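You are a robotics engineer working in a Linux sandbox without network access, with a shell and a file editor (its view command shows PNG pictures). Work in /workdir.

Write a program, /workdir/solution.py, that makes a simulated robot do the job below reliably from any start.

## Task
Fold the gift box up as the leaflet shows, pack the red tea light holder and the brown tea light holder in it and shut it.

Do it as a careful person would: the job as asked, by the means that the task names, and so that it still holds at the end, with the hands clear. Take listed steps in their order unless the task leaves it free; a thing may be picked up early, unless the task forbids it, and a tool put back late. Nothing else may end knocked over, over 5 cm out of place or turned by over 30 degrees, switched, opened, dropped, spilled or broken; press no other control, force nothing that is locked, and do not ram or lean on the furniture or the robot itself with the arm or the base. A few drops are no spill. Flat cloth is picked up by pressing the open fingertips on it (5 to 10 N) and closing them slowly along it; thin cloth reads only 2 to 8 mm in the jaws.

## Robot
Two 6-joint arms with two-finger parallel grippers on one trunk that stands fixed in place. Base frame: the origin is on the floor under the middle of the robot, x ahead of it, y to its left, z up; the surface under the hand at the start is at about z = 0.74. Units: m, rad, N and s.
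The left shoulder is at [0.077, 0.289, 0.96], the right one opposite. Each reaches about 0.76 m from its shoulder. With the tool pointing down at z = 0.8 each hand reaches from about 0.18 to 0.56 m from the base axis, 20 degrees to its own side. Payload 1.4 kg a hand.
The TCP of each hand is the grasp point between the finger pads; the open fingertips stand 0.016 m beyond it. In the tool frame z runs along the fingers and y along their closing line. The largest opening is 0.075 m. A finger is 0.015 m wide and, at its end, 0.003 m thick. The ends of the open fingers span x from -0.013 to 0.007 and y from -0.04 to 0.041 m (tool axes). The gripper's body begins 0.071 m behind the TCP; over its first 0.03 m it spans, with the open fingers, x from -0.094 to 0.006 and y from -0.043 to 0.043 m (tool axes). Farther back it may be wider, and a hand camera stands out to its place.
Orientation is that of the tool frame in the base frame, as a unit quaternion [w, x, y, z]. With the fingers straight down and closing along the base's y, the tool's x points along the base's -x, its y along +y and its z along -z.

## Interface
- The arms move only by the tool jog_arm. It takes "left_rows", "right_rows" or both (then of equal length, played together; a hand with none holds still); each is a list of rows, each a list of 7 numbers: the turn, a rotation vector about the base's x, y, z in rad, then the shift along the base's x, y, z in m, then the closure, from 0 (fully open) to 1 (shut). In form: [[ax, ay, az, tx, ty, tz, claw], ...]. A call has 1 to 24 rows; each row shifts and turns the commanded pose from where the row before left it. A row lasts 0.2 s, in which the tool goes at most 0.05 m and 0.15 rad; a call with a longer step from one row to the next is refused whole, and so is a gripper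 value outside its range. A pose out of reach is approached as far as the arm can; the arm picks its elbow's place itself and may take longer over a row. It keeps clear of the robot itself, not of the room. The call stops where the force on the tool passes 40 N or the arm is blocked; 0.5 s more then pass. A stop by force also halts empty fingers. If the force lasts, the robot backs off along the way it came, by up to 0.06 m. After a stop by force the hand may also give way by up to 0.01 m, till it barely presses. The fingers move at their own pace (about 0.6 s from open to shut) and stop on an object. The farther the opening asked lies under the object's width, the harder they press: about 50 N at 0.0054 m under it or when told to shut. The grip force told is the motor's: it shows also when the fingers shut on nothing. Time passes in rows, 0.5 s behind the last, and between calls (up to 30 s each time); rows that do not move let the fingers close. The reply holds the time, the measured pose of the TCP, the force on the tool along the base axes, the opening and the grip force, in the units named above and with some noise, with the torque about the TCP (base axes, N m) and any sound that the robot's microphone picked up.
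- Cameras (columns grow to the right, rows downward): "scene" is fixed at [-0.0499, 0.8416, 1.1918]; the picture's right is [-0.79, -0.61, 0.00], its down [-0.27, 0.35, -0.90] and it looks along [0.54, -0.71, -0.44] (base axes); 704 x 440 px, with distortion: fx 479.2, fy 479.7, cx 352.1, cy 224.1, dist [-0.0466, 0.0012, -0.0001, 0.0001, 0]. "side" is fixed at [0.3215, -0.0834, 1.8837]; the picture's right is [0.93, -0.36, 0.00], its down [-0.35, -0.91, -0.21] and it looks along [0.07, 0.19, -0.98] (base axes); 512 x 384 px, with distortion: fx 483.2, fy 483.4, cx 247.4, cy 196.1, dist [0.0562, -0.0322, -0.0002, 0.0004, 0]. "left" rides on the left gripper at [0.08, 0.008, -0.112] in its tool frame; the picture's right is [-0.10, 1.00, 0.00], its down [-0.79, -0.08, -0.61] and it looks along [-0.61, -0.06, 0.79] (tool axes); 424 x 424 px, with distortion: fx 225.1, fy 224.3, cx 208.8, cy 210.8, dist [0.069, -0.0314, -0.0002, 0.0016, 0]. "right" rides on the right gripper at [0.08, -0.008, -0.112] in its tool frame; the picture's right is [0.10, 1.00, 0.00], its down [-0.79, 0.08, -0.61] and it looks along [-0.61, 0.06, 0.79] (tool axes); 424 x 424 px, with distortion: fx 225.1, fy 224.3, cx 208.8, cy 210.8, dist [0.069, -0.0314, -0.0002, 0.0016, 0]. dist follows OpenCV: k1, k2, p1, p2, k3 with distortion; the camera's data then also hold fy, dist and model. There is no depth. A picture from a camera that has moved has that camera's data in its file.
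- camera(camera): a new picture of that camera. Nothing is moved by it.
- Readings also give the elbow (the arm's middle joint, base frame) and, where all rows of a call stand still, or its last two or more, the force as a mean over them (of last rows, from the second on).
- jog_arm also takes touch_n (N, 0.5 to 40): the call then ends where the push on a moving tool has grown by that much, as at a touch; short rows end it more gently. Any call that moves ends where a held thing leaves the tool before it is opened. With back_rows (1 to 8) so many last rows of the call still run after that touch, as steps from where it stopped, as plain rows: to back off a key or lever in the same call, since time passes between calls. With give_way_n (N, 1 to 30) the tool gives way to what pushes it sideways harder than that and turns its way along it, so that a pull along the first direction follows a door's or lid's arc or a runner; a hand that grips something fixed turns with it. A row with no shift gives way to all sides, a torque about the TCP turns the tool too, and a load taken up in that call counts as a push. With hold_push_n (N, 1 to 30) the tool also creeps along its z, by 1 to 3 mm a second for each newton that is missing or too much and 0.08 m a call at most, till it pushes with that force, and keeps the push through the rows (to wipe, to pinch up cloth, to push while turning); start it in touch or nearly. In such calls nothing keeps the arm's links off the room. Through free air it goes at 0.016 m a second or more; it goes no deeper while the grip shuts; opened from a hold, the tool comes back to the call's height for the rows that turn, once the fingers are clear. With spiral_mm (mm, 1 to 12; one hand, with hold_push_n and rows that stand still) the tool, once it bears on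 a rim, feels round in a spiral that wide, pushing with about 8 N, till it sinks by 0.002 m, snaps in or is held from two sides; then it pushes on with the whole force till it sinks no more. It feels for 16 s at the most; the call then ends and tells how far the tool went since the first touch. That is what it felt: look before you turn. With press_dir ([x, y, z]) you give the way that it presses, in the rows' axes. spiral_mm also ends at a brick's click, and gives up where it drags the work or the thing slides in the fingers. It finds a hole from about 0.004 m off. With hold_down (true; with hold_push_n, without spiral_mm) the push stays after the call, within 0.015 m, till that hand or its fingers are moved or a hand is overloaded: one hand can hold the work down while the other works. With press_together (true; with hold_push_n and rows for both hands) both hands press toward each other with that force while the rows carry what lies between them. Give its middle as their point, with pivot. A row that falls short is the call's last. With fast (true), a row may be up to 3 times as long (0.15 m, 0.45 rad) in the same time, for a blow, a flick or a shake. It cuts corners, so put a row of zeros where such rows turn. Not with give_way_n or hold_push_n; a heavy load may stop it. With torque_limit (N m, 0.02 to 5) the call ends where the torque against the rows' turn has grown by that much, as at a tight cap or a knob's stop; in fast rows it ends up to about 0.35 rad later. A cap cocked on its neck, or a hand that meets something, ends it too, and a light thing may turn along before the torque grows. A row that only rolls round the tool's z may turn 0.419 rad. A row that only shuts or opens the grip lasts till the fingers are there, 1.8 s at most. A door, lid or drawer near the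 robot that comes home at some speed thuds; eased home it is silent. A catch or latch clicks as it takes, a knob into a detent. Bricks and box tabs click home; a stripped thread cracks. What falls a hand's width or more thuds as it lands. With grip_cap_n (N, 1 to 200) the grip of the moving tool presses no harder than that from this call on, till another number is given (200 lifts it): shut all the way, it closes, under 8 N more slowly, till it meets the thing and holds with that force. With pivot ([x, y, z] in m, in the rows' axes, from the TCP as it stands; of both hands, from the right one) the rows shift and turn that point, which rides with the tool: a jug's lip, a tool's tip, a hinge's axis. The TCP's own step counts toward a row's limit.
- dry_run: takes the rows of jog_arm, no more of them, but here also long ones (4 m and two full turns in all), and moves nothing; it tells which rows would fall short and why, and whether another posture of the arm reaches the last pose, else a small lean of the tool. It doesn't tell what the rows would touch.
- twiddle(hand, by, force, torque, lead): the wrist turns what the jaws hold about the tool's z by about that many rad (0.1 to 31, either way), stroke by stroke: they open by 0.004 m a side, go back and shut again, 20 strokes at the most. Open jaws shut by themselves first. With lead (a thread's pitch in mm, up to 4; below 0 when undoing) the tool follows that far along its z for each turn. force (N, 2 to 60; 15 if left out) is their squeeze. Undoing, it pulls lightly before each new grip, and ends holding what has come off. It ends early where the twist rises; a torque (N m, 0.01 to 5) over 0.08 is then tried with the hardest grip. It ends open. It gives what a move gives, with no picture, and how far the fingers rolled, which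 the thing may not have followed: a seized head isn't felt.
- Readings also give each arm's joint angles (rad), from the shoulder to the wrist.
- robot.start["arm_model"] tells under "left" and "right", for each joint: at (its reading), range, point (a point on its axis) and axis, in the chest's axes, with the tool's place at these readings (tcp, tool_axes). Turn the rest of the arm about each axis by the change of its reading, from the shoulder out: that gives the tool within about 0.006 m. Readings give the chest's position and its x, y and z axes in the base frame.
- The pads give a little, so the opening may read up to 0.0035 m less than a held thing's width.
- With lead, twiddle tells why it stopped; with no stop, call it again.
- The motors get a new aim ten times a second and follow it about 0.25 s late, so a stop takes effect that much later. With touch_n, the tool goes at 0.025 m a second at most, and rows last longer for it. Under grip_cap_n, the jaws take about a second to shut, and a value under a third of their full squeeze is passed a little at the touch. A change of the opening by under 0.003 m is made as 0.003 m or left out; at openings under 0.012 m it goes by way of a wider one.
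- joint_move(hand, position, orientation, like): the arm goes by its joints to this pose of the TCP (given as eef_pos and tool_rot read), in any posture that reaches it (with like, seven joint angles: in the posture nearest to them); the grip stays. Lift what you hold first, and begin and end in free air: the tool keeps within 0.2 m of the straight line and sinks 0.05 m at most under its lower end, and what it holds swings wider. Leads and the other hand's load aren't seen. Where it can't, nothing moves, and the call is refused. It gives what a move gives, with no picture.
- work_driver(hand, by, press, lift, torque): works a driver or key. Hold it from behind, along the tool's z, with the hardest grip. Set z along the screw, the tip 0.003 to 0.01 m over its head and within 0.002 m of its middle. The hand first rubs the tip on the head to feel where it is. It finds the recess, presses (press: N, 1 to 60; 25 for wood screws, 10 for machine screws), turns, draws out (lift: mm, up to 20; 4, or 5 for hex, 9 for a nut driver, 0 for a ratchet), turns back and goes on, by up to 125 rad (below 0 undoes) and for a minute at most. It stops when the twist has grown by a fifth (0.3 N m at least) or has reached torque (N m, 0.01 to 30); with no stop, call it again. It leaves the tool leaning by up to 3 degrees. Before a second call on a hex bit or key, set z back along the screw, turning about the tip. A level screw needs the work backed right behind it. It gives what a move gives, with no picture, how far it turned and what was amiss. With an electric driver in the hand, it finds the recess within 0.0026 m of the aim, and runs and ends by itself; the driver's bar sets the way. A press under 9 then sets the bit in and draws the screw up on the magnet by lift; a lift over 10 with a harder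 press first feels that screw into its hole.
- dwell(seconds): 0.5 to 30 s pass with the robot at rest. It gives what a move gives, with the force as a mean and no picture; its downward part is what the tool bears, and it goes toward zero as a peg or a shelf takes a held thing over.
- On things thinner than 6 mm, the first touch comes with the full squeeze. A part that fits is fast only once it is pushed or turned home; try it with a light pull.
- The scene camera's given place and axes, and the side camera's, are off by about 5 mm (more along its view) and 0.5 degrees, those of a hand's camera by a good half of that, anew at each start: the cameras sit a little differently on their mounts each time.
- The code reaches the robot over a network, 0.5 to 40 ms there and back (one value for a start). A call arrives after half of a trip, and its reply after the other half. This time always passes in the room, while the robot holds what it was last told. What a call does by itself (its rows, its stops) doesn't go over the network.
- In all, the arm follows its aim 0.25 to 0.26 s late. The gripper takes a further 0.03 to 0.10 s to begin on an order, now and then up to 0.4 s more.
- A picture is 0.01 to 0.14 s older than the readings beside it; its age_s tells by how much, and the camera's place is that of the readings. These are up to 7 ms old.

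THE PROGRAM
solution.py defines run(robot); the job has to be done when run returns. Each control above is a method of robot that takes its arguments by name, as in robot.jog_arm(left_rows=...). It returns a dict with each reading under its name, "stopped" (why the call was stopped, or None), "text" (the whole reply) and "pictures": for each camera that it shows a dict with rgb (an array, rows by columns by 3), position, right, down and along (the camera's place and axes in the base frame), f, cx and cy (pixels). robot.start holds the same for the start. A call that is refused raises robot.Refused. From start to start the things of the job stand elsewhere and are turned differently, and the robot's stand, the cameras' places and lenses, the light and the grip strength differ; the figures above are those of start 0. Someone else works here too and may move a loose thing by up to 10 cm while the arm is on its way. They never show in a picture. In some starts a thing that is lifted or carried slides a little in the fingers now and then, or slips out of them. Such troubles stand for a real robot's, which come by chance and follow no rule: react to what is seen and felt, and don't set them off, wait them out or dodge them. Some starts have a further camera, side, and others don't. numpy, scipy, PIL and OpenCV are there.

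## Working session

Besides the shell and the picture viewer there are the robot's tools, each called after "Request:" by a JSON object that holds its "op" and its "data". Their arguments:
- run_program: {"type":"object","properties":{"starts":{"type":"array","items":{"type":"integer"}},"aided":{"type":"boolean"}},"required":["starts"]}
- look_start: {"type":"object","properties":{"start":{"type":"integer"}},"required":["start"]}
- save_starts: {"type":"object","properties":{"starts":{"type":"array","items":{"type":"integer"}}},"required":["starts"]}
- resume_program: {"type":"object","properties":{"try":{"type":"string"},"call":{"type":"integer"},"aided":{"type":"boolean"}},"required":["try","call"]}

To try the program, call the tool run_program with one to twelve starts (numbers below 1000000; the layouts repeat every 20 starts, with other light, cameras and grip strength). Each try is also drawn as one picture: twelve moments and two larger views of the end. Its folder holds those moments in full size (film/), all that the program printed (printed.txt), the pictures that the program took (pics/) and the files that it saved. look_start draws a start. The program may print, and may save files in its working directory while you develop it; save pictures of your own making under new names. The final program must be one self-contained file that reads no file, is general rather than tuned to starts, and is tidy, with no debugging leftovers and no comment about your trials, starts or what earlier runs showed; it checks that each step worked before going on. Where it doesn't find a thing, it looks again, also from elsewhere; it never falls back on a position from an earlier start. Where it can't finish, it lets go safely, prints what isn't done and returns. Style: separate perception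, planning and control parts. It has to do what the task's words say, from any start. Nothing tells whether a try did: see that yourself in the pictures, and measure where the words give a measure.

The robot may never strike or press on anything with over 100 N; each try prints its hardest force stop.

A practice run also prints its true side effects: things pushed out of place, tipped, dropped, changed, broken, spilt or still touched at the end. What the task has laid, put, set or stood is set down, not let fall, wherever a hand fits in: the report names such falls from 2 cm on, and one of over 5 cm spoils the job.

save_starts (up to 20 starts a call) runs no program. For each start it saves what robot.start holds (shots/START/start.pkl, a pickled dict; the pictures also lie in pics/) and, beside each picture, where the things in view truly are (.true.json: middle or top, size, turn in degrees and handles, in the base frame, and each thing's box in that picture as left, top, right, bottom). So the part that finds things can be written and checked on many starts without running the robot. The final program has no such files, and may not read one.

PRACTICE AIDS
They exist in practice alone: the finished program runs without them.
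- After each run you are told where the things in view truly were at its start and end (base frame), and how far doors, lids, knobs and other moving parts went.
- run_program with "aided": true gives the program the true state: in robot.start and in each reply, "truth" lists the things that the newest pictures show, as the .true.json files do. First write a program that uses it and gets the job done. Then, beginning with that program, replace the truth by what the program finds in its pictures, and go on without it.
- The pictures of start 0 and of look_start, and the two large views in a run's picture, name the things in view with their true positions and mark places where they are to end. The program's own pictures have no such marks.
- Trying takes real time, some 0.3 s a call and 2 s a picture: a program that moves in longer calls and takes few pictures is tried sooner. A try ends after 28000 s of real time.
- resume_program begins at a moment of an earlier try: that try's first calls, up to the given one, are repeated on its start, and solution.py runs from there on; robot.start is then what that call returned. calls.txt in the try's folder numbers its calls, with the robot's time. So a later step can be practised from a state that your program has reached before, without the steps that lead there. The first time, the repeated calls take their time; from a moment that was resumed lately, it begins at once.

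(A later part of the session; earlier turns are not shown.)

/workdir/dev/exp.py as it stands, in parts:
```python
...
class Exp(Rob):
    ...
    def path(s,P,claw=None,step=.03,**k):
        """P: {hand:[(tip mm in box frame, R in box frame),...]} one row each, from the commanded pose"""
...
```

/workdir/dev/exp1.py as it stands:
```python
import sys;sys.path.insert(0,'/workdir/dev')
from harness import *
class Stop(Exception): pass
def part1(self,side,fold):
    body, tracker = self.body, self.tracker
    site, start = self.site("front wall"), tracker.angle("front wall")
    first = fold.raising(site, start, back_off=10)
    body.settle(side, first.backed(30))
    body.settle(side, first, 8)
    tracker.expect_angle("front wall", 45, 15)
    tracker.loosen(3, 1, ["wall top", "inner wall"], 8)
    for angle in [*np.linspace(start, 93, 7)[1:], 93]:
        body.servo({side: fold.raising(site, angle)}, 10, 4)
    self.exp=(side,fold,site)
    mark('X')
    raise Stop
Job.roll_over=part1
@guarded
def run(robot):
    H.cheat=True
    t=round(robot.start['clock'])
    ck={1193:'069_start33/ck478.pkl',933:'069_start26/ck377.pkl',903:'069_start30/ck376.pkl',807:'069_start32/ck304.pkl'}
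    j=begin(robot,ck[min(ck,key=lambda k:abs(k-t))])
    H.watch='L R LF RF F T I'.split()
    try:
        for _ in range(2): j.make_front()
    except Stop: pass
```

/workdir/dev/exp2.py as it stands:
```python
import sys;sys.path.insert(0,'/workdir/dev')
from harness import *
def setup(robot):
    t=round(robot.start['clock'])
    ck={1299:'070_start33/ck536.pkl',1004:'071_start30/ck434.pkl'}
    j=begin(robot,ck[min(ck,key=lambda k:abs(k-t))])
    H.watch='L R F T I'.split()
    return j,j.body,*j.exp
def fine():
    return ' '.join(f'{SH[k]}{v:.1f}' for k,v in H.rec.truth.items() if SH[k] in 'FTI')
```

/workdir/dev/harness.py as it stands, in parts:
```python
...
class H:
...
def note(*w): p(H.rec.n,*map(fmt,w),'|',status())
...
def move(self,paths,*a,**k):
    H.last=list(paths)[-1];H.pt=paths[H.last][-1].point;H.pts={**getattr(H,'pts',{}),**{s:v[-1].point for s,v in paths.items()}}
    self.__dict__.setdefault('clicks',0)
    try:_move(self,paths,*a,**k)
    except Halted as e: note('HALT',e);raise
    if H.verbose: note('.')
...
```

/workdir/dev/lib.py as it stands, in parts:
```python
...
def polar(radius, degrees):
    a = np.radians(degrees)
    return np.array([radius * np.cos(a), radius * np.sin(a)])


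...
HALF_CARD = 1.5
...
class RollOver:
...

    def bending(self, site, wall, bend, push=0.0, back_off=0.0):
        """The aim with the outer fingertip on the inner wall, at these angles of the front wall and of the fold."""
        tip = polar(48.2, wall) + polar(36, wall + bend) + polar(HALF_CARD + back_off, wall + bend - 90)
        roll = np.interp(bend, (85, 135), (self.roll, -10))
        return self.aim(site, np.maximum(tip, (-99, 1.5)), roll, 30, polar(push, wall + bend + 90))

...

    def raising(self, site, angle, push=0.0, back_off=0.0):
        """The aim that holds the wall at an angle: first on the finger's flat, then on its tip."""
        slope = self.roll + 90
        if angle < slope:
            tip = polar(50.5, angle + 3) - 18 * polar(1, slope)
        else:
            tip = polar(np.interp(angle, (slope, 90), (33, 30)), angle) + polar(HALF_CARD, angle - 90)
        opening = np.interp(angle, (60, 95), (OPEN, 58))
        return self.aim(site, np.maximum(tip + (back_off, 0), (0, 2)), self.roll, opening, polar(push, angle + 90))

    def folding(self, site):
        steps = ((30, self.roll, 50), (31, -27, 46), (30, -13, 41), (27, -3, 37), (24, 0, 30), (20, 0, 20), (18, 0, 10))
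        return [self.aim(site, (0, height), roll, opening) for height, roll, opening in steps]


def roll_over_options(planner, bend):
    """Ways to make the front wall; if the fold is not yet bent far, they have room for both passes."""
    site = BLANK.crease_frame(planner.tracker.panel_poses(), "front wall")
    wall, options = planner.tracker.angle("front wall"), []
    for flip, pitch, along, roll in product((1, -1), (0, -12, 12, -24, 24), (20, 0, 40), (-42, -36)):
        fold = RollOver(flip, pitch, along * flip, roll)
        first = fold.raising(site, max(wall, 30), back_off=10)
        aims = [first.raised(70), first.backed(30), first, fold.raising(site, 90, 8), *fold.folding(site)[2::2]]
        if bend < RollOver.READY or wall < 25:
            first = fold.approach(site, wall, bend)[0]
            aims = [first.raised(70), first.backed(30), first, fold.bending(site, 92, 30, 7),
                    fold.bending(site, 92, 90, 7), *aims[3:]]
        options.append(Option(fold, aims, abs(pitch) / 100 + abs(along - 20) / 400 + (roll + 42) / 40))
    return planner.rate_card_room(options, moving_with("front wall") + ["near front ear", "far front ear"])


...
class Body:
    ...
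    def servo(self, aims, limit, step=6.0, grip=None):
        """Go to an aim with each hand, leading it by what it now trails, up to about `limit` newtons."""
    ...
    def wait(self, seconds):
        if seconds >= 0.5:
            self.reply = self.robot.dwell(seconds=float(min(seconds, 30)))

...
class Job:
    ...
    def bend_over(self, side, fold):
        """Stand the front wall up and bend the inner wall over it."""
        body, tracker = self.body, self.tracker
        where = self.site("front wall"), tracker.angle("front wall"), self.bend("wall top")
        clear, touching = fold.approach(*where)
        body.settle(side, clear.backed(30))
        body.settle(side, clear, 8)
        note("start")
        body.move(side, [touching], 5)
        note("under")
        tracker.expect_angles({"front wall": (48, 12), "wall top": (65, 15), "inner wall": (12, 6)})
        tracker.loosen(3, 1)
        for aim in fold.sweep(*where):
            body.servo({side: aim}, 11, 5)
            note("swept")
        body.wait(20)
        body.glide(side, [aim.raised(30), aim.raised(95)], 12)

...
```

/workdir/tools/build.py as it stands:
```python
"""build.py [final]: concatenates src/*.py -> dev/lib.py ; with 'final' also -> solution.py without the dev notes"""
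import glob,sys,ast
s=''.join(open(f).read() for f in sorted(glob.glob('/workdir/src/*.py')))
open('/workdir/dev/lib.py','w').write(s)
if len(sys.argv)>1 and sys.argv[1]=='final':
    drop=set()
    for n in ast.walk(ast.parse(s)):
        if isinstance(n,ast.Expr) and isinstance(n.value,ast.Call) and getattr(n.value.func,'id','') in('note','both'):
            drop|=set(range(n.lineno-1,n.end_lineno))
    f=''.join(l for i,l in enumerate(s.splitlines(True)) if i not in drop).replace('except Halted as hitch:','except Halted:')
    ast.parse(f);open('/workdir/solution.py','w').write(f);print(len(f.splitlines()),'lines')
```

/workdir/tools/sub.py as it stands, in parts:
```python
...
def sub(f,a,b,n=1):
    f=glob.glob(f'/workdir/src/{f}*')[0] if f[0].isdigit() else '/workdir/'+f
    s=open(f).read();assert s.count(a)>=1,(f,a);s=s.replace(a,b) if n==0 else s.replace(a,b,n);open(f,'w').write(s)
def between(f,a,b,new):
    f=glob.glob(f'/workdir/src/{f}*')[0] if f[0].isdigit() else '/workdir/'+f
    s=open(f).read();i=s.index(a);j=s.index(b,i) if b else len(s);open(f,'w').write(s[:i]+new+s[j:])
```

Request:
{"op": "resume_program", "data": {"try": "070_start33", "call": 536, "aided": true}}

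```text
start 33: the program ran to its end; ended at 1330 s after 24 calls; force stops 0; side effects: gift is still touched; gift front is still touched; picture: runs/072_start33/film.png
truly, at the start (base frame, m): gift box middle [0.236, 0.131, 0.741], turned 2.0 degrees; tea light holder middle [0.283, -0.149, 0.749], turned -130.0 degrees; gift box inside top [0.236, 0.132, 0.743], turned 2.0 degrees; tea light holder middle [0.451, -0.105, 0.749], turned -72.0 degrees; gift box right side middle [0.346, 0.135, 0.741], turned to 0.0 degrees (shut 90.0, open 0.0); mill foot middle [0.405, -0.458, 0.827], turned -90.0 degrees; gift box right front ear middle [0.35, 0.027, 0.741], turned to -0.0 degrees (shut 90.0, open 0.0); pepper mill leaflet middle [0.533, -0.458, 0.887], turned -90.0 degrees; mill barrel middle [0.39, -0.663, 0.775], turned -90.0 degrees; gift box front wall middle [0.24, 0.025, 0.741], turned to -0.0 degrees (shut 90.0, open 0.0); gift box leaflet middle [0.532, 0.202, 0.887], turned -90.0 degrees; gift box right back ear middle [0.342, 0.24, 0.741], turned to 0.0 degrees (shut 90.0, open 0.0); gift box wall top middle [0.241, -0.002, 0.741], turned to -0.0 degrees (shut 90.0, open 0.0); gift box back wall middle [0.232, 0.236, 0.741], turned to -0.0 degrees (shut 90.0, open 0.0); gift box inner wall middle [0.242, -0.029, 0.741], turned to 0.0 degrees (shut 90.0, open 0.0); mill knob middle [0.355, -0.338, 0.75], turned -90.0 degrees
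truly, at the end (base frame, m): gift box middle [0.304, 0.163, 0.741], turned -1.0 degrees; tea light holder middle [0.227, -0.174, 0.749], turned -132.0 degrees; gift box inside top [0.304, 0.164, 0.743], turned -1.0 degrees; tea light holder middle [0.283, -0.426, 0.749], turned -87.0 degrees; gift box inner wall middle [0.303, 0.089, 0.768], turned to 106.8 degrees (shut 90.0, open 0.0); gift box front wall middle [0.302, 0.081, 0.766], turned to 89.6 degrees (shut 90.0, open 0.0); gift box wall top middle [0.303, 0.084, 0.791], turned to 70.0 degrees (shut 90.0, open 0.0); gift box back wall middle [0.306, 0.268, 0.741], turned to 0.2 degrees (shut 90.0, open 0.0); gift box right front ear middle [0.36, 0.083, 0.766], turned to 89.6 degrees (shut 90.0, open 0.0); gift box left back ear middle [0.245, 0.245, 0.766], turned to 83.0 degrees (shut 90.0, open 0.0); gift box right back ear middle [0.366, 0.243, 0.766], turned to 83.3 degrees (shut 90.0, open 0.0); gift box left front ear middle [0.245, 0.085, 0.766], turned to 89.6 degrees (shut 90.0, open 0.0); gift box left side middle [0.217, 0.164, 0.766], turned to 88.6 degrees (shut 90.0, open 0.0); gift box right side middle [0.391, 0.161, 0.766], turned to 89.4 degrees (shut 90.0, open 0.0); gift box lid middle [0.308, 0.369, 0.742], turned to -0.2 degrees (shut 90.0, open 0.0); gift box left lid wing middle [0.208, 0.374, 0.742], turned to 0.1 degrees (shut 90.0, open 0.0)
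truly, parts that move: gift box right side turns from 90 (shut) to 0 (open) degrees: 0 at the start, 0 to 89.9 on the way, 89.4 at the end; gift box right front ear turns from 90 (shut) to 0 (open) degrees: -0 at the start, -0 to 97.2 on the way, 89.6 at the end; gift box front wall turns from 90 (shut) to 0 (open) degrees: -0 at the start, -0 to 90.9 on the way, 89.6 at the end; gift box right back ear turns from 90 (shut) to 0 (open) degrees: 0 at the start, 0 to 83.5 on the way, 83.3 at the end; gift box wall top turns from 90 (shut) to 0 (open) degrees: -0 at the start, -0 to 96 on the way, 70 at the end; gift box back wall turns from 90 (shut) to 0 (open) degrees: -0 at the start, -0 to 0.3 on the way, 0.2 at the end; gift box inner wall turns from 90 (shut) to 0 (open) degrees: 0 at the start, 0 to 106.8 on the way, 106.8 at the end; gift box left back ear turns from 90 (shut) to 0 (open) degrees: 83.2 at the start, 83 to 83.2 on the way, 83 at the end
541 fold | r [ -0.5 -80.4  31.9] F[ 0  2 -4] f12 w29 g1 | R88 F90 T81 I52 L88
542 down 18 | r [  1.  -80.2  19.5] F[ 0  2 -6] f16 w29 g3 | R90 F90 T92 I55 L90
543 slip 0 | r [  1.5 -81.9  16.3] F[0 0 0] f9 w26 g2 | R90 F88 T92 I62 L89
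545 down 12 | r [  2.8 -79.4  10. ] F[ 0  1 -3] f6 w28 g1 | R90 F89 T95 I60 L90
546 down 6 | r [  2.2 -79.1   7.8] F[-1  1 -4] f5 w28 g1 | R90 F89 T96 I60 L90
547 sq 22 F89.0 T94.0 I65.6 0 | r [  2.  -78.3   7.5] F[ 0  3 -2] f4 w24 g12 | R90 F89 T94 I66 L90
548 sq 18 F88.7 T94.0 I66.0 0 | r [  2.  -76.3   7.5] F[ 0  3 -2] f4 w24 g11 | R90 F89 T94 I66 L90
549 sq 14 F88.7 T93.7 I66.5 0 | r [  2.2 -74.3   7.4] F[ 0  2 -2] f4 w24 g10 | R90 F89 T94 I66 L90
550 sq 11 F88.7 T93.5 I66.7 0 | r [  2.2 -72.6   7.4] F[ 0  2 -1] f3 w24 g10 | R90 F89 T94 I67 L90
551 sq 8 F88.7 T93.4 I66.9 0 | r [  2.2 -71.    7.4] F[ 0  2 -1] f4 w24 g9 | R90 F89 T93 I67 L90
552 sq 0 F88.7 T93.3 I67.0 0 | r [  3.6 -67.6   7.4] F[ 0  2 -1] f4 w24 g9 | R90 F89 T93 I67 L90
553 sq 0 F88.7 T93.2 I67.2 0 | r [  3.6 -67.6   7.4] F[ 0  2 -1] f4 w24 g8 | R90 F89 T93 I67 L90
554 sq 0 F88.7 T93.1 I67.3 0 | r [  3.6 -67.6   7.4] F[ 0  2 -1] f4 w24 g8 | R90 F89 T93 I67 L90
555 cap 16 F88.7 T91.3 I69.9 0 | r [  3.3 -67.8   7.4] F[ 0  2 -1] f2 w23 g12 | R90 F89 T91 I70 L90
556 cap 22 F88.6 T85.5 I78.6 0 | r [  2.2 -68.2   7.6] F[ 0  1 -1] f2 w20 g20 | R90 F89 T86 I79 L89
557 cap 30 F89.5 T70.2 I104.5 0 | r [  2.2 -71.9   8.3] F[ 0  2 -2] f9 w12 g22 | R89 F90 T70 I104 L89
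558 op 12 F89.6 T70.0 I106.8 0 | r [  3.3 -79.    4.2] F[ 0  3 -1] f7 w12 g2 | R89 F90 T70 I107 L89
559 op 15 F89.6 T70.0 I106.8 0 | r [  4.2 -78.7   4.2] F[0 2 0] f6 w15 g2 | R89 F90 T70 I107 L89
560 op 20 F89.6 T70.0 I106.8 0 | r [  5.1 -78.4   4. ] F[ 0  2 -1] f6 w21 g2 | R89 F90 T70 I107 L89
```

```bash
cd /workdir; cat > solution.py <<'E'
import sys;sys.path.insert(0,'/workdir/dev')
from exp2 import *
@guarded
def run(robot):
    j,body,side,fold,site=setup(robot)
    for aim in fold.folding(site)[:5]:
        body.servo({side: aim}, 11, 4, grip=12)
    for z in (18,12,6):
        body.servo({side:fold.aim(site, (0, z), 0, 28)},10,4)
    note('down',z)
    def sq(o,g,n=5):
        body.move(side, [fold.aim(site, (HALF_CARD, 8), 0, o, (-3, -2))] * n, grip=g, slips=2);note('sq',o,g,fine(),body.clicks)
    sq(0,32,8)
    sq(16,32)
    for g in (6,10,14,18):
        sq(0,g,9)
    sq(16,32)
    for g in (6,10,14):
        sq(0,g,9)
    sq(16,32)
    print(open('out.txt').read()[-1950:])
E
```

```text
(no output)
```

Request:
{"op": "resume_program", "data": {"try": "070_start33", "call": 536, "aided": true}}

```text
start 33: the program ran to its end; ended at 1332 s after 19 calls; force stops 0; side effects: gift is still touched; gift front is still touched; picture: runs/073_start33/film.png
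truly, at the start (base frame, m): gift box middle [0.236, 0.131, 0.741], turned 2.0 degrees; tea light holder middle [0.283, -0.149, 0.749], turned -130.0 degrees; gift box inside top [0.236, 0.132, 0.743], turned 2.0 degrees; tea light holder middle [0.451, -0.105, 0.749], turned -72.0 degrees; gift box right side middle [0.346, 0.135, 0.741], turned to 0.0 degrees (shut 90.0, open 0.0); mill foot middle [0.405, -0.458, 0.827], turned -90.0 degrees; gift box right front ear middle [0.35, 0.027, 0.741], turned to -0.0 degrees (shut 90.0, open 0.0); pepper mill leaflet middle [0.533, -0.458, 0.887], turned -90.0 degrees; mill barrel middle [0.39, -0.663, 0.775], turned -90.0 degrees; gift box front wall middle [0.24, 0.025, 0.741], turned to -0.0 degrees (shut 90.0, open 0.0); gift box leaflet middle [0.532, 0.202, 0.887], turned -90.0 degrees; gift box right back ear middle [0.342, 0.24, 0.741], turned to 0.0 degrees (shut 90.0, open 0.0); gift box wall top middle [0.241, -0.002, 0.741], turned to -0.0 degrees (shut 90.0, open 0.0); gift box back wall middle [0.232, 0.236, 0.741], turned to -0.0 degrees (shut 90.0, open 0.0); gift box inner wall middle [0.242, -0.029, 0.741], turned to 0.0 degrees (shut 90.0, open 0.0); mill knob middle [0.355, -0.338, 0.75], turned -90.0 degrees
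truly, at the end (base frame, m): gift box middle [0.304, 0.162, 0.741], turned -1.0 degrees; tea light holder middle [0.227, -0.174, 0.749], turned -132.0 degrees; gift box inside top [0.304, 0.163, 0.743], turned -1.0 degrees; tea light holder middle [0.283, -0.426, 0.749], turned -87.0 degrees; gift box inner wall middle [0.303, 0.087, 0.767], turned to 100.6 degrees (shut 90.0, open 0.0); gift box front wall middle [0.302, 0.08, 0.766], turned to 89.5 degrees (shut 90.0, open 0.0); gift box wall top middle [0.303, 0.083, 0.79], turned to 78.4 degrees (shut 90.0, open 0.0); gift box back wall middle [0.306, 0.267, 0.741], turned to 0.2 degrees (shut 90.0, open 0.0); gift box right front ear middle [0.36, 0.082, 0.766], turned to 89.6 degrees (shut 90.0, open 0.0); gift box left back ear middle [0.245, 0.244, 0.766], turned to 83.0 degrees (shut 90.0, open 0.0); gift box left front ear middle [0.245, 0.084, 0.766], turned to 89.6 degrees (shut 90.0, open 0.0); gift box right back ear middle [0.366, 0.242, 0.766], turned to 83.4 degrees (shut 90.0, open 0.0); gift box left side middle [0.217, 0.163, 0.766], turned to 88.7 degrees (shut 90.0, open 0.0); gift box right side middle [0.391, 0.16, 0.766], turned to 88.8 degrees (shut 90.0, open 0.0); gift box lid middle [0.308, 0.368, 0.742], turned to -0.1 degrees (shut 90.0, open 0.0); gift box left lid wing middle [0.207, 0.373, 0.742], turned to 0.1 degrees (shut 90.0, open 0.0)
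truly, parts that move: gift box right side turns from 90 (shut) to 0 (open) degrees: 0 at the start, 0 to 90 on the way, 88.8 at the end; gift box right front ear turns from 90 (shut) to 0 (open) degrees: -0 at the start, -0 to 94.3 on the way, 89.6 at the end; gift box front wall turns from 90 (shut) to 0 (open) degrees: -0 at the start, -0 to 90.6 on the way, 89.5 at the end; gift box right back ear turns from 90 (shut) to 0 (open) degrees: 0 at the start, 0 to 83.4 on the way, 83.4 at the end; gift box wall top turns from 90 (shut) to 0 (open) degrees: -0 at the start, -0 to 96.3 on the way, 78.4 at the end; gift box back wall turns from 90 (shut) to 0 (open) degrees: -0 at the start, -0 to 0.2 on the way, 0.2 at the end; gift box inner wall turns from 90 (shut) to 0 (open) degrees: 0 at the start, 0 to 110 on the way, 100.6 at the end; gift box left back ear turns from 90 (shut) to 0 (open) degrees: 83.1 at the start, 83 to 83.1 on the way, 83 at the end
544 down 6 | r [ -0.1 -80.3   4.5] F[ 0  1 -5] f5 w28 g2 | R90 F90 T96 I60 L90
545 sq 0 32 F90.0 T70.1 I110.0 0 | r [  0.5 -75.6   5.2] F[ 0  2 -1] f12 w9 g34 | R89 F90 T70 I110 L88
546 sq 16 32 F89.8 T69.6 I108.8 0 | r [  0.9 -80.1   4.3] F[ 0  3 -1] f6 w16 g2 | R89 F90 T70 I109 L88
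547 sq 0 6 F89.8 T74.6 I105.7 0 | r [  1.3 -75.6   2.9] F[ 0  3 -1] f3 w9 g19 | R89 F90 T75 I106 L89
548 sq 0 10 F89.8 T74.6 I105.7 0 | r [  1.3 -75.6   2.9] F[ 0  3 -1] f3 w9 g19 | R89 F90 T75 I106 L89
549 sq 0 14 F89.8 T74.6 I105.7 0 | r [  1.3 -75.6   2.9] F[ 0  3 -1] f3 w9 g19 | R89 F90 T75 I106 L89
550 sq 0 18 F89.8 T74.6 I105.7 0 | r [  1.3 -75.5   2.9] F[ 0  3 -1] f3 w9 g19 | R89 F90 T75 I106 L89
551 sq 16 32 F89.6 T76.2 I102.7 0 | r [  1.8 -80.    2.9] F[ 0  3 -2] f3 w16 g1 | R89 F90 T76 I103 L89
552 sq 0 6 F89.7 T78.3 I102.1 0 | r [  2.2 -75.3   1.9] F[ 0  2 -1] f3 w9 g33 | R89 F90 T78 I102 L89
553 sq 0 10 F89.7 T78.3 I102.1 0 | r [  2.2 -75.3   1.9] F[ 0  2 -1] f3 w9 g34 | R89 F90 T78 I102 L89
554 sq 0 14 F89.7 T78.3 I102.1 0 | r [  2.2 -75.3   1.9] F[ 0  2 -1] f3 w9 g33 | R89 F90 T78 I102 L89
555 sq 16 32 F89.5 T78.4 I100.6 0 | r [  2.1 -80.1   2.3] F[ 0  3 -1] f6 w16 g1 | R89 F90 T78 I101 L89
```

```bash
cd /workdir; cat > solution.py <<'E'
import sys;sys.path.insert(0,'/workdir/dev')
from exp2 import *
@guarded
def run(robot):
    j,body,side,fold,site=setup(robot)
    for aim in fold.folding(site)[:5]:
        body.servo({side: aim}, 11, 4, grip=12)
    for z in (18,14):
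        body.servo({side:fold.aim(site, (0, z), 0, 28)},10,4)
    note('down',z)
    def sq(o,g,n=5,fz=-2,roll=0,z=14):
        body.move(side, [fold.aim(site, (HALF_CARD, z), roll, o, (-3, fz))] * n, grip=g, slips=2);note('sq',o,g,fz,roll,fine(),body.clicks)
    sq(0,32,8)
    sq(0,32,8,-18)
    body.wait(5);note('w',fine())
    sq(0,32,4)
    for r in (8,16,24,0): sq(0,32,4,-4,r)
    sq(16,32)
    sq(0,6,9)
    sq(0,6,8,-18)
    sq(0,6,4)
    for r in (8,16,24,0): sq(0,6,4,-4,r)
    sq(16,32)
    print(open('out.txt').read()[-1950:])
E
```

```text
(no output)
```

Request:
{"op": "resume_program", "data": {"try": "070_start33", "call": 536, "aided": true}}

```text
start 33: the program ran to its end; ended at 1326 s after 14 calls; force stops 0; side effects: gift is still touched; gift front is still touched; gift inner is still touched; picture: runs/074_start33/film.png
truly, at the start (base frame, m): gift box middle [0.236, 0.131, 0.741], turned 2.0 degrees; tea light holder middle [0.283, -0.149, 0.749], turned -130.0 degrees; gift box inside top [0.236, 0.132, 0.743], turned 2.0 degrees; tea light holder middle [0.451, -0.105, 0.749], turned -72.0 degrees; gift box right side middle [0.346, 0.135, 0.741], turned to 0.0 degrees (shut 90.0, open 0.0); mill foot middle [0.405, -0.458, 0.827], turned -90.0 degrees; gift box right front ear middle [0.35, 0.027, 0.741], turned to -0.0 degrees (shut 90.0, open 0.0); pepper mill leaflet middle [0.533, -0.458, 0.887], turned -90.0 degrees; mill barrel middle [0.39, -0.663, 0.775], turned -90.0 degrees; gift box front wall middle [0.24, 0.025, 0.741], turned to -0.0 degrees (shut 90.0, open 0.0); gift box leaflet middle [0.532, 0.202, 0.887], turned -90.0 degrees; gift box right back ear middle [0.342, 0.24, 0.741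], turned to 0.0 degrees (shut 90.0, open 0.0); gift box wall top middle [0.241, -0.002, 0.741], turned to -0.0 degrees (shut 90.0, open 0.0); gift box back wall middle [0.232, 0.236, 0.741], turned to -0.0 degrees (shut 90.0, open 0.0); gift box inner wall middle [0.242, -0.029, 0.741], turned to 0.0 degrees (shut 90.0, open 0.0); mill knob middle [0.355, -0.338, 0.75], turned -90.0 degrees
truly, at the end (base frame, m): gift box middle [0.303, 0.162, 0.742], turned -1.0 degrees; tea light holder middle [0.227, -0.174, 0.749], turned -132.0 degrees; gift box inside top [0.303, 0.163, 0.744], turned -1.0 degrees; tea light holder middle [0.283, -0.426, 0.749], turned -87.0 degrees; gift box inner wall middle [0.302, 0.087, 0.769], turned to 103.2 degrees (shut 90.0, open 0.0); gift box front wall middle [0.302, 0.081, 0.768], turned to 90.5 degrees (shut 90.0, open 0.0); gift box wall top middle [0.302, 0.085, 0.792], turned to 77.2 degrees (shut 90.0, open 0.0); gift box back wall middle [0.305, 0.267, 0.741], turned to 0.9 degrees (shut 90.0, open 0.0); gift box right front ear middle [0.36, 0.083, 0.768], turned to 90.0 degrees (shut 90.0, open 0.0); gift box left front ear middle [0.244, 0.085, 0.768], turned to 90.0 degrees (shut 90.0, open 0.0); gift box left back ear middle [0.245, 0.244, 0.766], turned to 83.0 degrees (shut 90.0, open 0.0); gift box right back ear middle [0.365, 0.242, 0.766], turned to 83.4 degrees (shut 90.0, open 0.0); gift box left side middle [0.216, 0.164, 0.767], turned to 88.6 degrees (shut 90.0, open 0.0); gift box right side middle [0.39, 0.16, 0.767], turned to 88.9 degrees (shut 90.0, open 0.0); gift box lid middle [0.307, 0.368, 0.742], turned to -0.2 degrees (shut 90.0, open 0.0); gift box left lid wing middle [0.207, 0.373, 0.742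], turned to 0.1 degrees (shut 90.0, open 0.0)
truly, parts that move: gift box right side turns from 90 (shut) to 0 (open) degrees: 0 at the start, 0 to 90.1 on the way, 88.9 at the end; gift box right front ear turns from 90 (shut) to 0 (open) degrees: -0 at the start, -0 to 94.4 on the way, 90 at the end; gift box front wall turns from 90 (shut) to 0 (open) degrees: -0 at the start, -0 to 90.6 on the way, 90.5 at the end; gift box right back ear turns from 90 (shut) to 0 (open) degrees: 0 at the start, 0 to 83.4 on the way, 83.4 at the end; gift box wall top turns from 90 (shut) to 0 (open) degrees: -0 at the start, -0 to 96.2 on the way, 77.2 at the end; gift box back wall turns from 90 (shut) to 0 (open) degrees: -0 at the start, -0 to 0.9 on the way, 0.9 at the end; gift box inner wall turns from 90 (shut) to 0 (open) degrees: 0 at the start, 0 to 109.6 on the way, 103.2 at the end; gift box left back ear turns from 90 (shut) to 0 (open) degrees: 83.1 at the start, 83 to 83.1 on the way, 83 at the end
```

```bash
cd /workdir; cut -c1-170 runs/074_start33/out.txt | tail -22
```

```text
    try: f(robot)
         ~^^^^^^^
  File "solution.py", line 17, in run
    for r in (8,16,24,0): sq(0,32,4,-4,r)
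                          ~~^^^^^^^^^^^^^
  File "solution.py", line 12, in sq
    body.move(side, [fold.aim(site, (HALF_CARD, z), roll, o, (-3, fz))] * n, grip=g, slips=2);note('sq',o,g,fz,roll,fine(),body.clicks)
    ~~~~~~~~~^^^^^^^^^^^^^^^^^^^^^^^^^^^^^^^^^^^^^^^^^^^^^^^^^^^^^^^^^^^^^^^^^^^^^^^^^^^^^^^^
  File "/workdir/dev/lib.py", line 1824, in move
    self.move_together({side: aims}, step, grip, slips)
    ~~~~~~~~~~~~~~~~~~^^^^^^^^^^^^^^^^^^^^^^^^^^^^^^^^^
  File "/workdir/dev/harness.py", line 35, in move
    try:_move(self,paths,*a,**k)
        ~~~~~^^^^^^^^^^^^^^^^^^^
  File "/workdir/dev/lib.py", line 1800, in move_together
    rows, commands, heading_for = self._rows(paths, step)
                                  ~~~~~~~~~~^^^^^^^^^^^^^
  File "/workdir/dev/lib.py", line 1774, in _rows
    raise Halted("an aim is out of reach")
lib.Halted: an aim is out of reach

wall 15 clock 1325.6 n 550
```

```bash
cd /workdir; head -9 runs/074_start33/out.txt | cut -c1-170
```

```text
541 slip 3 | r [ -2.1 -82.6  34.4] F[0 0 0] f3 w29 g2 | R88 F89 T79 I53 L88
545 down 14 | r [ -0.1 -81.1  14.9] F[ 0  2 -5] f12 w26 g2 | R90 F90 T96 I57 L90
546 sq 0 32 -2 0 F88.7 T86.4 I77.1 0 | r [ -0.  -71.   14.7] F[ 0  1 -1] f5 w18 g29 | R89 F89 T86 I77 L89
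547 sq 0 32 -18 0 F88.8 T84.2 I80.5 0 | r [  0.4 -71.4  16.1] F[  1   2 -17] f19 w18 g31 | R89 F89 T84 I80 L89
548 w F89.0 T79.2 I88.1 | r [ -0.2 -71.6  16.1] F[  1   2 -17] f20 w16 g28 | R89 F89 T79 I88 L89
549 sq 0 32 -2 0 F89.9 T70.5 I109.6 0 | r [  1.1 -75.9  14.8] F[ 0  2 -3] f11 w9 g33 | R89 F90 T70 I110 L88
550 sq 0 32 -4 8 F90.5 T77.2 I103.2 0 | r [  0.9 -75.6  17. ] F[ 0  2 -6] f8 w10 g34 | R89 F90 T77 I103 L89
550 HALT an aim is out of reach | r [  0.9 -75.6  17. ] F[ 0  2 -6] f8 w10 g34 | R89 F90 T77 I103 L89
Traceback (most recent call last):
```

```bash
cd /workdir; cat > solution.py <<'E'
import sys;sys.path.insert(0,'/workdir/dev')
from exp2 import *
@guarded
def run(robot):
    j,body,side,fold,site=setup(robot)
    for aim in fold.folding(site)[:5]:
        body.servo({side: aim}, 11, 4, grip=12)
    for z in (18,12,8):
        body.servo({side:fold.aim(site, (0, z), 0, 28)},10,4)
    note('down',z)
    def sq(o,g,n=5,fz=-2,roll=0,z=8):
        try: body.move(side, [fold.aim(site, (HALF_CARD, z), roll, o, (-3, fz))] * n, grip=g, slips=2);note('sq',o,g,fz,roll,fine(),body.clicks,H.rec.box[4])
        except Halted: pass
    sq(0,60,8)
    for r in (4,8,11,14,0): sq(0,60,4,-12,r)
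    sq(16,32)
    sq(0,60,8)
    for r in (4,8,11,14,0): sq(0,60,4,-12,r)
    sq(16,32)
    print(open('out.txt').read()[-1950:])
E
```

```text
(no output)
```

Request:
{"op": "resume_program", "data": {"try": "070_start33", "call": 536, "aided": true}}

```text
start 33: the program ran to its end; ended at 1331 s after 20 calls; force stops 0; side effects: gift is still touched; gift front is still touched; picture: runs/075_start33/film.png
truly, at the start (base frame, m): gift box middle [0.236, 0.131, 0.741], turned 2.0 degrees; tea light holder middle [0.283, -0.149, 0.749], turned -130.0 degrees; gift box inside top [0.236, 0.132, 0.743], turned 2.0 degrees; tea light holder middle [0.451, -0.105, 0.749], turned -72.0 degrees; gift box right side middle [0.346, 0.135, 0.741], turned to 0.0 degrees (shut 90.0, open 0.0); mill foot middle [0.405, -0.458, 0.827], turned -90.0 degrees; gift box right front ear middle [0.35, 0.027, 0.741], turned to -0.0 degrees (shut 90.0, open 0.0); pepper mill leaflet middle [0.533, -0.458, 0.887], turned -90.0 degrees; mill barrel middle [0.39, -0.663, 0.775], turned -90.0 degrees; gift box front wall middle [0.24, 0.025, 0.741], turned to -0.0 degrees (shut 90.0, open 0.0); gift box leaflet middle [0.532, 0.202, 0.887], turned -90.0 degrees; gift box right back ear middle [0.342, 0.24, 0.741], turned to 0.0 degrees (shut 90.0, open 0.0); gift box wall top middle [0.241, -0.002, 0.741], turned to -0.0 degrees (shut 90.0, open 0.0); gift box back wall middle [0.232, 0.236, 0.741], turned to -0.0 degrees (shut 90.0, open 0.0); gift box inner wall middle [0.242, -0.029, 0.741], turned to 0.0 degrees (shut 90.0, open 0.0); mill knob middle [0.355, -0.338, 0.75], turned -90.0 degrees
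truly, at the end (base frame, m): gift box middle [0.307, 0.164, 0.741], turned 1.0 degrees; tea light holder middle [0.227, -0.174, 0.749], turned -132.0 degrees; gift box inside top [0.306, 0.166, 0.743], turned 1.0 degrees; tea light holder middle [0.283, -0.426, 0.749], turned -87.0 degrees; gift box inner wall middle [0.307, 0.09, 0.767], turned to 98.5 degrees (shut 90.0, open 0.0); gift box front wall middle [0.307, 0.082, 0.766], turned to 89.5 degrees (shut 90.0, open 0.0); gift box wall top middle [0.307, 0.086, 0.79], turned to 80.5 degrees (shut 90.0, open 0.0); gift box back wall middle [0.305, 0.27, 0.742], turned to 0.3 degrees (shut 90.0, open 0.0); gift box right front ear middle [0.365, 0.087, 0.766], turned to 89.6 degrees (shut 90.0, open 0.0); gift box left back ear middle [0.245, 0.245, 0.766], turned to 83.0 degrees (shut 90.0, open 0.0); gift box left front ear middle [0.25, 0.085, 0.766], turned to 89.6 degrees (shut 90.0, open 0.0); gift box right back ear middle [0.366, 0.246, 0.766], turned to 83.4 degrees (shut 90.0, open 0.0); gift box left side middle [0.22, 0.163, 0.766], turned to 88.8 degrees (shut 90.0, open 0.0); gift box right side middle [0.393, 0.165, 0.766], turned to 88.8 degrees (shut 90.0, open 0.0); gift box lid middle [0.304, 0.371, 0.742], turned to -0.3 degrees (shut 90.0, open 0.0); gift box left lid wing middle [0.203, 0.372, 0.742], turned to 0.1 degrees (shut 90.0, open 0.0)
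truly, parts that move: gift box right side turns from 90 (shut) to 0 (open) degrees: 0 at the start, 0 to 89.9 on the way, 88.8 at the end; gift box right front ear turns from 90 (shut) to 0 (open) degrees: -0 at the start, -0 to 94.4 on the way, 89.6 at the end; gift box front wall turns from 90 (shut) to 0 (open) degrees: -0 at the start, -0 to 90.6 on the way, 89.5 at the end; gift box right back ear turns from 90 (shut) to 0 (open) degrees: 0 at the start, 0 to 83.4 on the way, 83.4 at the end; gift box wall top turns from 90 (shut) to 0 (open) degrees: -0 at the start, -0 to 96.1 on the way, 80.5 at the end; gift box back wall turns from 90 (shut) to 0 (open) degrees: -0 at the start, -0 to 1 on the way, 0.3 at the end; gift box inner wall turns from 90 (shut) to 0 (open) degrees: 0 at the start, 0 to 108.6 on the way, 98.5 at the end; gift box left back ear turns from 90 (shut) to 0 (open) degrees: 83.1 at the start, 83 to 83.1 on the way, 83 at the end
541 slip 3 | r [ -2.1 -82.6  34.4] F[0 0 0] f3 w29 g2 | R88 F89 T79 I53 L88
546 down 8 | r [  0.9 -79.8   7.5] F[ 0  1 -2] f10 w28 g2 | R90 F90 T96 I60 L90
547 sq 0 60 -2 0 F89.9 T71.6 I108.6 0 0 | r [  0.9 -75.3   8.5] F[ 0  1 -1] f4 w9 g49 | R88 F90 T72 I109 L88
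548 sq 0 60 -12 4 F90.5 T75.8 I104.6 0 0 | r [  0.5 -76.    9. ] F[  0   2 -11] f15 w9 g49 | R89 F90 T76 I105 L89
549 sq 0 60 -12 8 F90.6 T77.8 I102.6 0 0 | r [  2.5 -74.8   9.3] F[  0   2 -12] f15 w9 g54 | R89 F91 T78 I103 L89
549 HALT an aim is out of reach | r [  2.5 -74.8   9.3] F[  0   2 -12] f15 w9 g54 | R89 F91 T78 I103 L89
549 HALT an aim is out of reach | r [  2.5 -74.8   9.3] F[  0   2 -12] f15 w9 g54 | R89 F91 T78 I103 L89
550 sq 0 60 -12 0 F89.7 T76.8 I103.6 0 0 | r [  2.9 -74.3   8.7] F[  0   3 -12] f13 w9 g50 | R89 F90 T77 I104 L89
551 sq 16 32 -2 0 F89.5 T78.5 I100.4 0 0 | r [  5.  -78.7   2.6] F[ 0  3 -2] f3 w17 g1 | R89 F90 T78 I100 L89
552 sq 0 60 -2 0 F89.6 T78.4 I102.1 0 0 | r [  5.2 -74.1   2.1] F[0 2 1] f5 w9 g56 | R89 F90 T78 I102 L89
553 sq 0 60 -12 4 F90.5 T80.7 I99.9 2 0 | r [  4.9 -74.6   2.7] F[  0   2 -11] f14 w9 g56 | R89 F90 T81 I100 L89 [(553, 'heard', 'click, click')]
554 sq 0 60 -12 8 F90.5 T81.0 I99.6 2 1 | r [  8.1 -73.1   4.8] F[ -1   2 -12] f14 w9 g56 | R89 F90 T81 I100 L89
554 HALT an aim is out of reach | r [  8.1 -73.1   4.8] F[ -1   2 -12] f14 w9 g56 | R89 F90 T81 I100 L89
554 HALT an aim is out of reach | r [  8.1 -73.1   4.8] F[ -1   2 -12] f14 w9 g56 | R89 F90 T81 I100 L89
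555 sq 0 60 -12 0 F89.6 T80.6 I99.9 2 0 | r [  9.1 -71.7   2.3] F[ -1   3 -11] f11 w9 g56 | R89 F90 T81 I100 L89
556 sq 16 32 -2 0 F89.5 T80.5 I98.5 2 0 | r [  9.7 -76.4   1.5] F[-1  3  0] f2 w17 g2 | R89 F90 T80 I98 L89
```

Request:
{"op": "resume_program", "data": {"try": "071_start30", "call": 434, "aided": true}}

```text
start 30: the program ran to its end; ended at 1038 s after 22 calls; force stops 0; side effects: gift is still touched; gift front is still touched; gift inner is still touched; picture: runs/076_start30/film.png
truly, at the start (base frame, m): gift box middle [0.28, 0.261, 0.741], turned 2.0 degrees; tea light holder middle [0.249, -0.044, 0.749], turned -63.0 degrees; gift box inside top [0.28, 0.263, 0.743], turned 2.0 degrees; tea light holder middle [0.464, -0.034, 0.749], turned 18.0 degrees; pepper mill leaflet middle [0.533, -0.408, 0.887], turned -90.0 degrees; mill foot middle [0.405, -0.408, 0.827], turned -90.0 degrees; mill knob middle [0.355, -0.288, 0.75], turned -90.0 degrees; mill collar middle [0.255, -0.288, 0.748], turned -90.0 degrees; gift box back wall middle [0.277, 0.367, 0.741], turned to -0.0 degrees (shut 90.0, open 0.0); gift box right back ear middle [0.388, 0.369, 0.741], turned to 0.0 degrees (shut 90.0, open 0.0); gift box lid middle [0.275, 0.467, 0.741], turned to 0.0 degrees (shut 90.0, open 0.0); mill barrel middle [0.39, -0.613, 0.775], turned -90.0 degrees; mill head middle [0.335, -0.193, 0.759], turned -90.0 degrees; gift box right lid wing middle [0.375, 0.473, 0.741], turned to 0.0 degrees (shut 90.0, open 0.0); gift box leaflet middle [0.533, 0.252, 0.887], turned -90.0 degrees; gift box left back ear middle [0.167, 0.363, 0.741], turned to 0.0 degrees (shut 90.0, open 0.0)
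truly, at the end (base frame, m): gift box middle [0.325, 0.135, 0.741], turned 2.0 degrees; tea light holder middle [0.261, -0.395, 0.749], turned -93.0 degrees; gift box inside top [0.325, 0.137, 0.743], turned 2.0 degrees; gift box front wall middle [0.328, 0.054, 0.766], turned to 90.1 degrees (shut 90.0, open 0.0); gift box inner wall middle [0.328, 0.062, 0.77], turned to 118.4 degrees (shut 90.0, open 0.0); gift box wall top middle [0.328, 0.056, 0.792], turned to 53.4 degrees (shut 90.0, open 0.0); gift box back wall middle [0.321, 0.241, 0.742], turned to 0.3 degrees (shut 90.0, open 0.0); gift box right front ear middle [0.386, 0.059, 0.767], turned to 89.7 degrees (shut 90.0, open 0.0); gift box left front ear middle [0.27, 0.054, 0.767], turned to 89.7 degrees (shut 90.0, open 0.0); gift box right back ear middle [0.382, 0.219, 0.766], turned to 83.5 degrees (shut 90.0, open 0.0); gift box left back ear middle [0.261, 0.214, 0.766], turned to 83.3 degrees (shut 90.0, open 0.0); gift box right side middle [0.412, 0.138, 0.766], turned to 87.9 degrees (shut 90.0, open 0.0); gift box left side middle [0.238, 0.132, 0.766], turned to 87.9 degrees (shut 90.0, open 0.0); gift box lid middle [0.317, 0.341, 0.742], turned to -0.3 degrees (shut 90.0, open 0.0); gift box right lid wing middle [0.417, 0.348, 0.742], turned to 0.2 degrees (shut 90.0, open 0.0); gift box left lid wing middle [0.216, 0.34, 0.742], turned to 0.3 degrees (shut 90.0, open 0.0)
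truly, parts that move: gift box back wall turns from 90 (shut) to 0 (open) degrees: -0 at the start, -0 to 2.4 on the way, 0.3 at the end; gift box right back ear turns from 90 (shut) to 0 (open) degrees: 0 at the start, 0 to 83.6 on the way, 83.5 at the end; gift box lid turns from 90 (shut) to 0 (open) degrees: 0 at the start, -0.4 to 0 on the way, -0.3 at the end; gift box right lid wing turns from 90 (shut) to 0 (open) degrees: 0 at the start, 0 to 0.2 on the way, 0.2 at the end; gift box left back ear turns from 90 (shut) to 0 (open) degrees: 0 at the start, 0 to 83.4 on the way, 83.3 at the end; gift box right front ear turns from 90 (shut) to 0 (open) degrees: 83.2 at the start, 83.1 to 96.1 on the way, 89.7 at the end; gift box right side turns from 90 (shut) to 0 (open) degrees: 85.4 at the start, 83.5 to 88 on the way, 87.9 at the end; gift box left front ear turns from 90 (shut) to 0 (open) degrees: 82.9 at the start, 82.9 to 96.8 on the way, 89.7 at the end
440 slip 1 | r [ -0.5 -81.1  31.3] F[0 0 0] f1 w29 g2 | R85 L85 T41 I97 F88
444 down 8 | r [  2.  -81.4   3.1] F[ 0  0 -2] f9 w29 g1 | R87 L86 T48 I106 F89
445 sq 0 60 -2 0 T57.8 I121.5 F90.6 0 0 | r [  1.3 -74.9   1.2] F[0 2 0] f4 w8 g41 | R88 L88 T58 I122 F91
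446 sq 0 60 -12 4 T59.6 I119.8 F90.5 0 0 | r [  0.2 -74.9   2.2] F[  1   2 -10] f13 w8 g42 | R88 L88 T60 I120 F90
447 sq 0 60 -12 8 T59.5 I119.9 F90.5 0 0 | r [  6.  -72.6   3.4] F[  0   1 -11] f14 w9 g44 | R88 L88 T60 I120 F90
448 sq 0 60 -12 11 T59.5 I120.0 F90.6 0 2 | r [  8.8 -71.6   8.6] F[  0   1 -12] f17 w9 g44 | R88 L88 T60 I120 F91
448 HALT an aim is out of reach | r [  8.8 -71.6   8.6] F[  0   1 -12] f17 w9 g44 | R88 L88 T60 I120 F91
449 sq 0 60 -12 0 T59.3 I120.1 F90.5 0 0 | r [  9.8 -71.2   1.9] F[  0   2 -10] f11 w9 g42 | R88 L88 T59 I120 F90
450 sq 16 32 -2 0 T53.4 I119.5 F90.2 0 0 | r [  9.4 -76.6   1.8] F[-1  2  0] f6 w14 g3 | R88 L88 T53 I120 F90
451 sq 0 60 -2 0 T57.6 I121.7 F90.6 0 0 | r [  9.7 -71.4   1.9] F[-1  2 -1] f6 w8 g56 | R88 L88 T58 I122 F91
452 sq 0 60 -12 4 T60.2 I119.3 F90.5 0 0 | r [  8.5 -71.1   2.5] F[  0   2 -11] f13 w8 g56 | R88 L88 T60 I119 F90
453 sq 0 60 -12 8 T61.1 I118.4 F90.5 0 0 | r [  8.7 -71.5   2.7] F[  0   2 -11] f16 w9 g56 | R88 L88 T61 I118 F90
454 sq 0 60 -12 11 T61.3 I118.3 F90.6 0 1 | r [ 10.  -71.1   7.1] F[  0   1 -12] f16 w10 g56 | R88 L88 T61 I118 F91
454 HALT an aim is out of reach | r [ 10.  -71.1   7.1] F[  0   1 -12] f16 w10 g56 | R88 L88 T61 I118 F91
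455 sq 0 60 -12 0 T60.1 I119.4 F90.5 0 0 | r [ 10.6 -70.2   2.2] F[ -1   3 -11] f13 w8 g56 | R88 L88 T60 I119 F90
456 sq 16 32 -2 0 T53.4 I118.4 F90.1 0 0 | r [ 10.8 -75.5   0.6] F[-1  2  0] f6 w15 g5 | R88 L88 T53 I118 F90
```

```bash
cd /workdir; cat tools/sub.py; cat > /tmp/e.py <<'E'
from sub import *
between('50','    def bending(self, site, wall, bend','    def raising(self, site, angle','''    def bending(self, site, wall, bend, lever=36.0, push=0.0, back_off=0.0):
        """The aim with the outer fingertip on the inner wall, at these angles of the front wall and of the fold."""
        tip = polar(48.2, wall) + polar(lever, wall + bend) + polar(HALF_CARD + back_off, wall + bend - 90)
        roll = np.interp(bend, (85, 135), (self.roll, -10))
        return self.aim(site, np.maximum(tip, (-99, 1.5)), roll, 66 - lever, polar(push, wall + bend + 90))

    def approach(self, site, wall, bend):
        """Aims from free air to the inner wall; while that lies low they lead in under its edge."""
        x, z = polar(48.2, wall) + polar(52, wall + bend)
        if z > 40:
            return [self.bending(site, wall, bend, back_off=distance) for distance in (18, 4)]
        return [self.aim(site, (x + offset, max(z - 20, 1.5)), self.roll, 30) for offset in (14, -9)]

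    def sweep(self, site, wall, bend):
        """Aims that stand the front wall up and bend the inner wall over.

        The finger pushes close to the fold, so that its outer crease gives first.  At the end the front wall yields a little.
        """
        steps = [(a, bend + 10, np.interp(a, (40, 85), (36, 19))) for a in np.linspace(wall, 92, 9)[1:]]
        steps += [(np.interp(b, (95, 140), (92, 78)), b, np.interp(b, (105, 130), (19, 36)))
                  for b in np.linspace(bend + 10, 140, 11)[1:]]
        return [self.bending(site, *step) for step in steps + steps[-1:]]

''')
sub('50','''fold.bending(site, 92, 30, 7),
                    fold.bending(site, 92, 90, 7)''','''fold.bending(site, 92, 30, 19, 9),
                    fold.bending(site, 92, 90, 19, 9)''')
sub('70','body.servo({side: aim}, 11, 5)','body.servo({side: aim}, 14, 5)')
E
PYTHONPATH=tools python3 /tmp/e.py; python3 tools/build.py; cp dev/exp1.py solution.py; sed -i 's/^    except Stop: pass/    except Stop: pass\n    print("".join(l[:120]+"\\n" for l in open("out.txt").read().split("\\n") if "swept" in l or "MARK" in l)[-1950:])/' solution.py; cp solution.py dev/exp1.py
```

```text
import glob
def sub(f,a,b,n=1):
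    f=glob.glob(f'/workdir/src/{f}*')[0] if f[0].isdigit() else '/workdir/'+f
    s=open(f).read();assert s.count(a)>=1,(f,a);s=s.replace(a,b) if n==0 else s.replace(a,b,n);open(f,'w').write(s)
def between(f,a,b,new):
    f=glob.glob(f'/workdir/src/{f}*')[0] if f[0].isdigit() else '/workdir/'+f
    s=open(f).read();i=s.index(a);j=s.index(b,i) if b else len(s);open(f,'w').write(s[:i]+new+s[j:])
```

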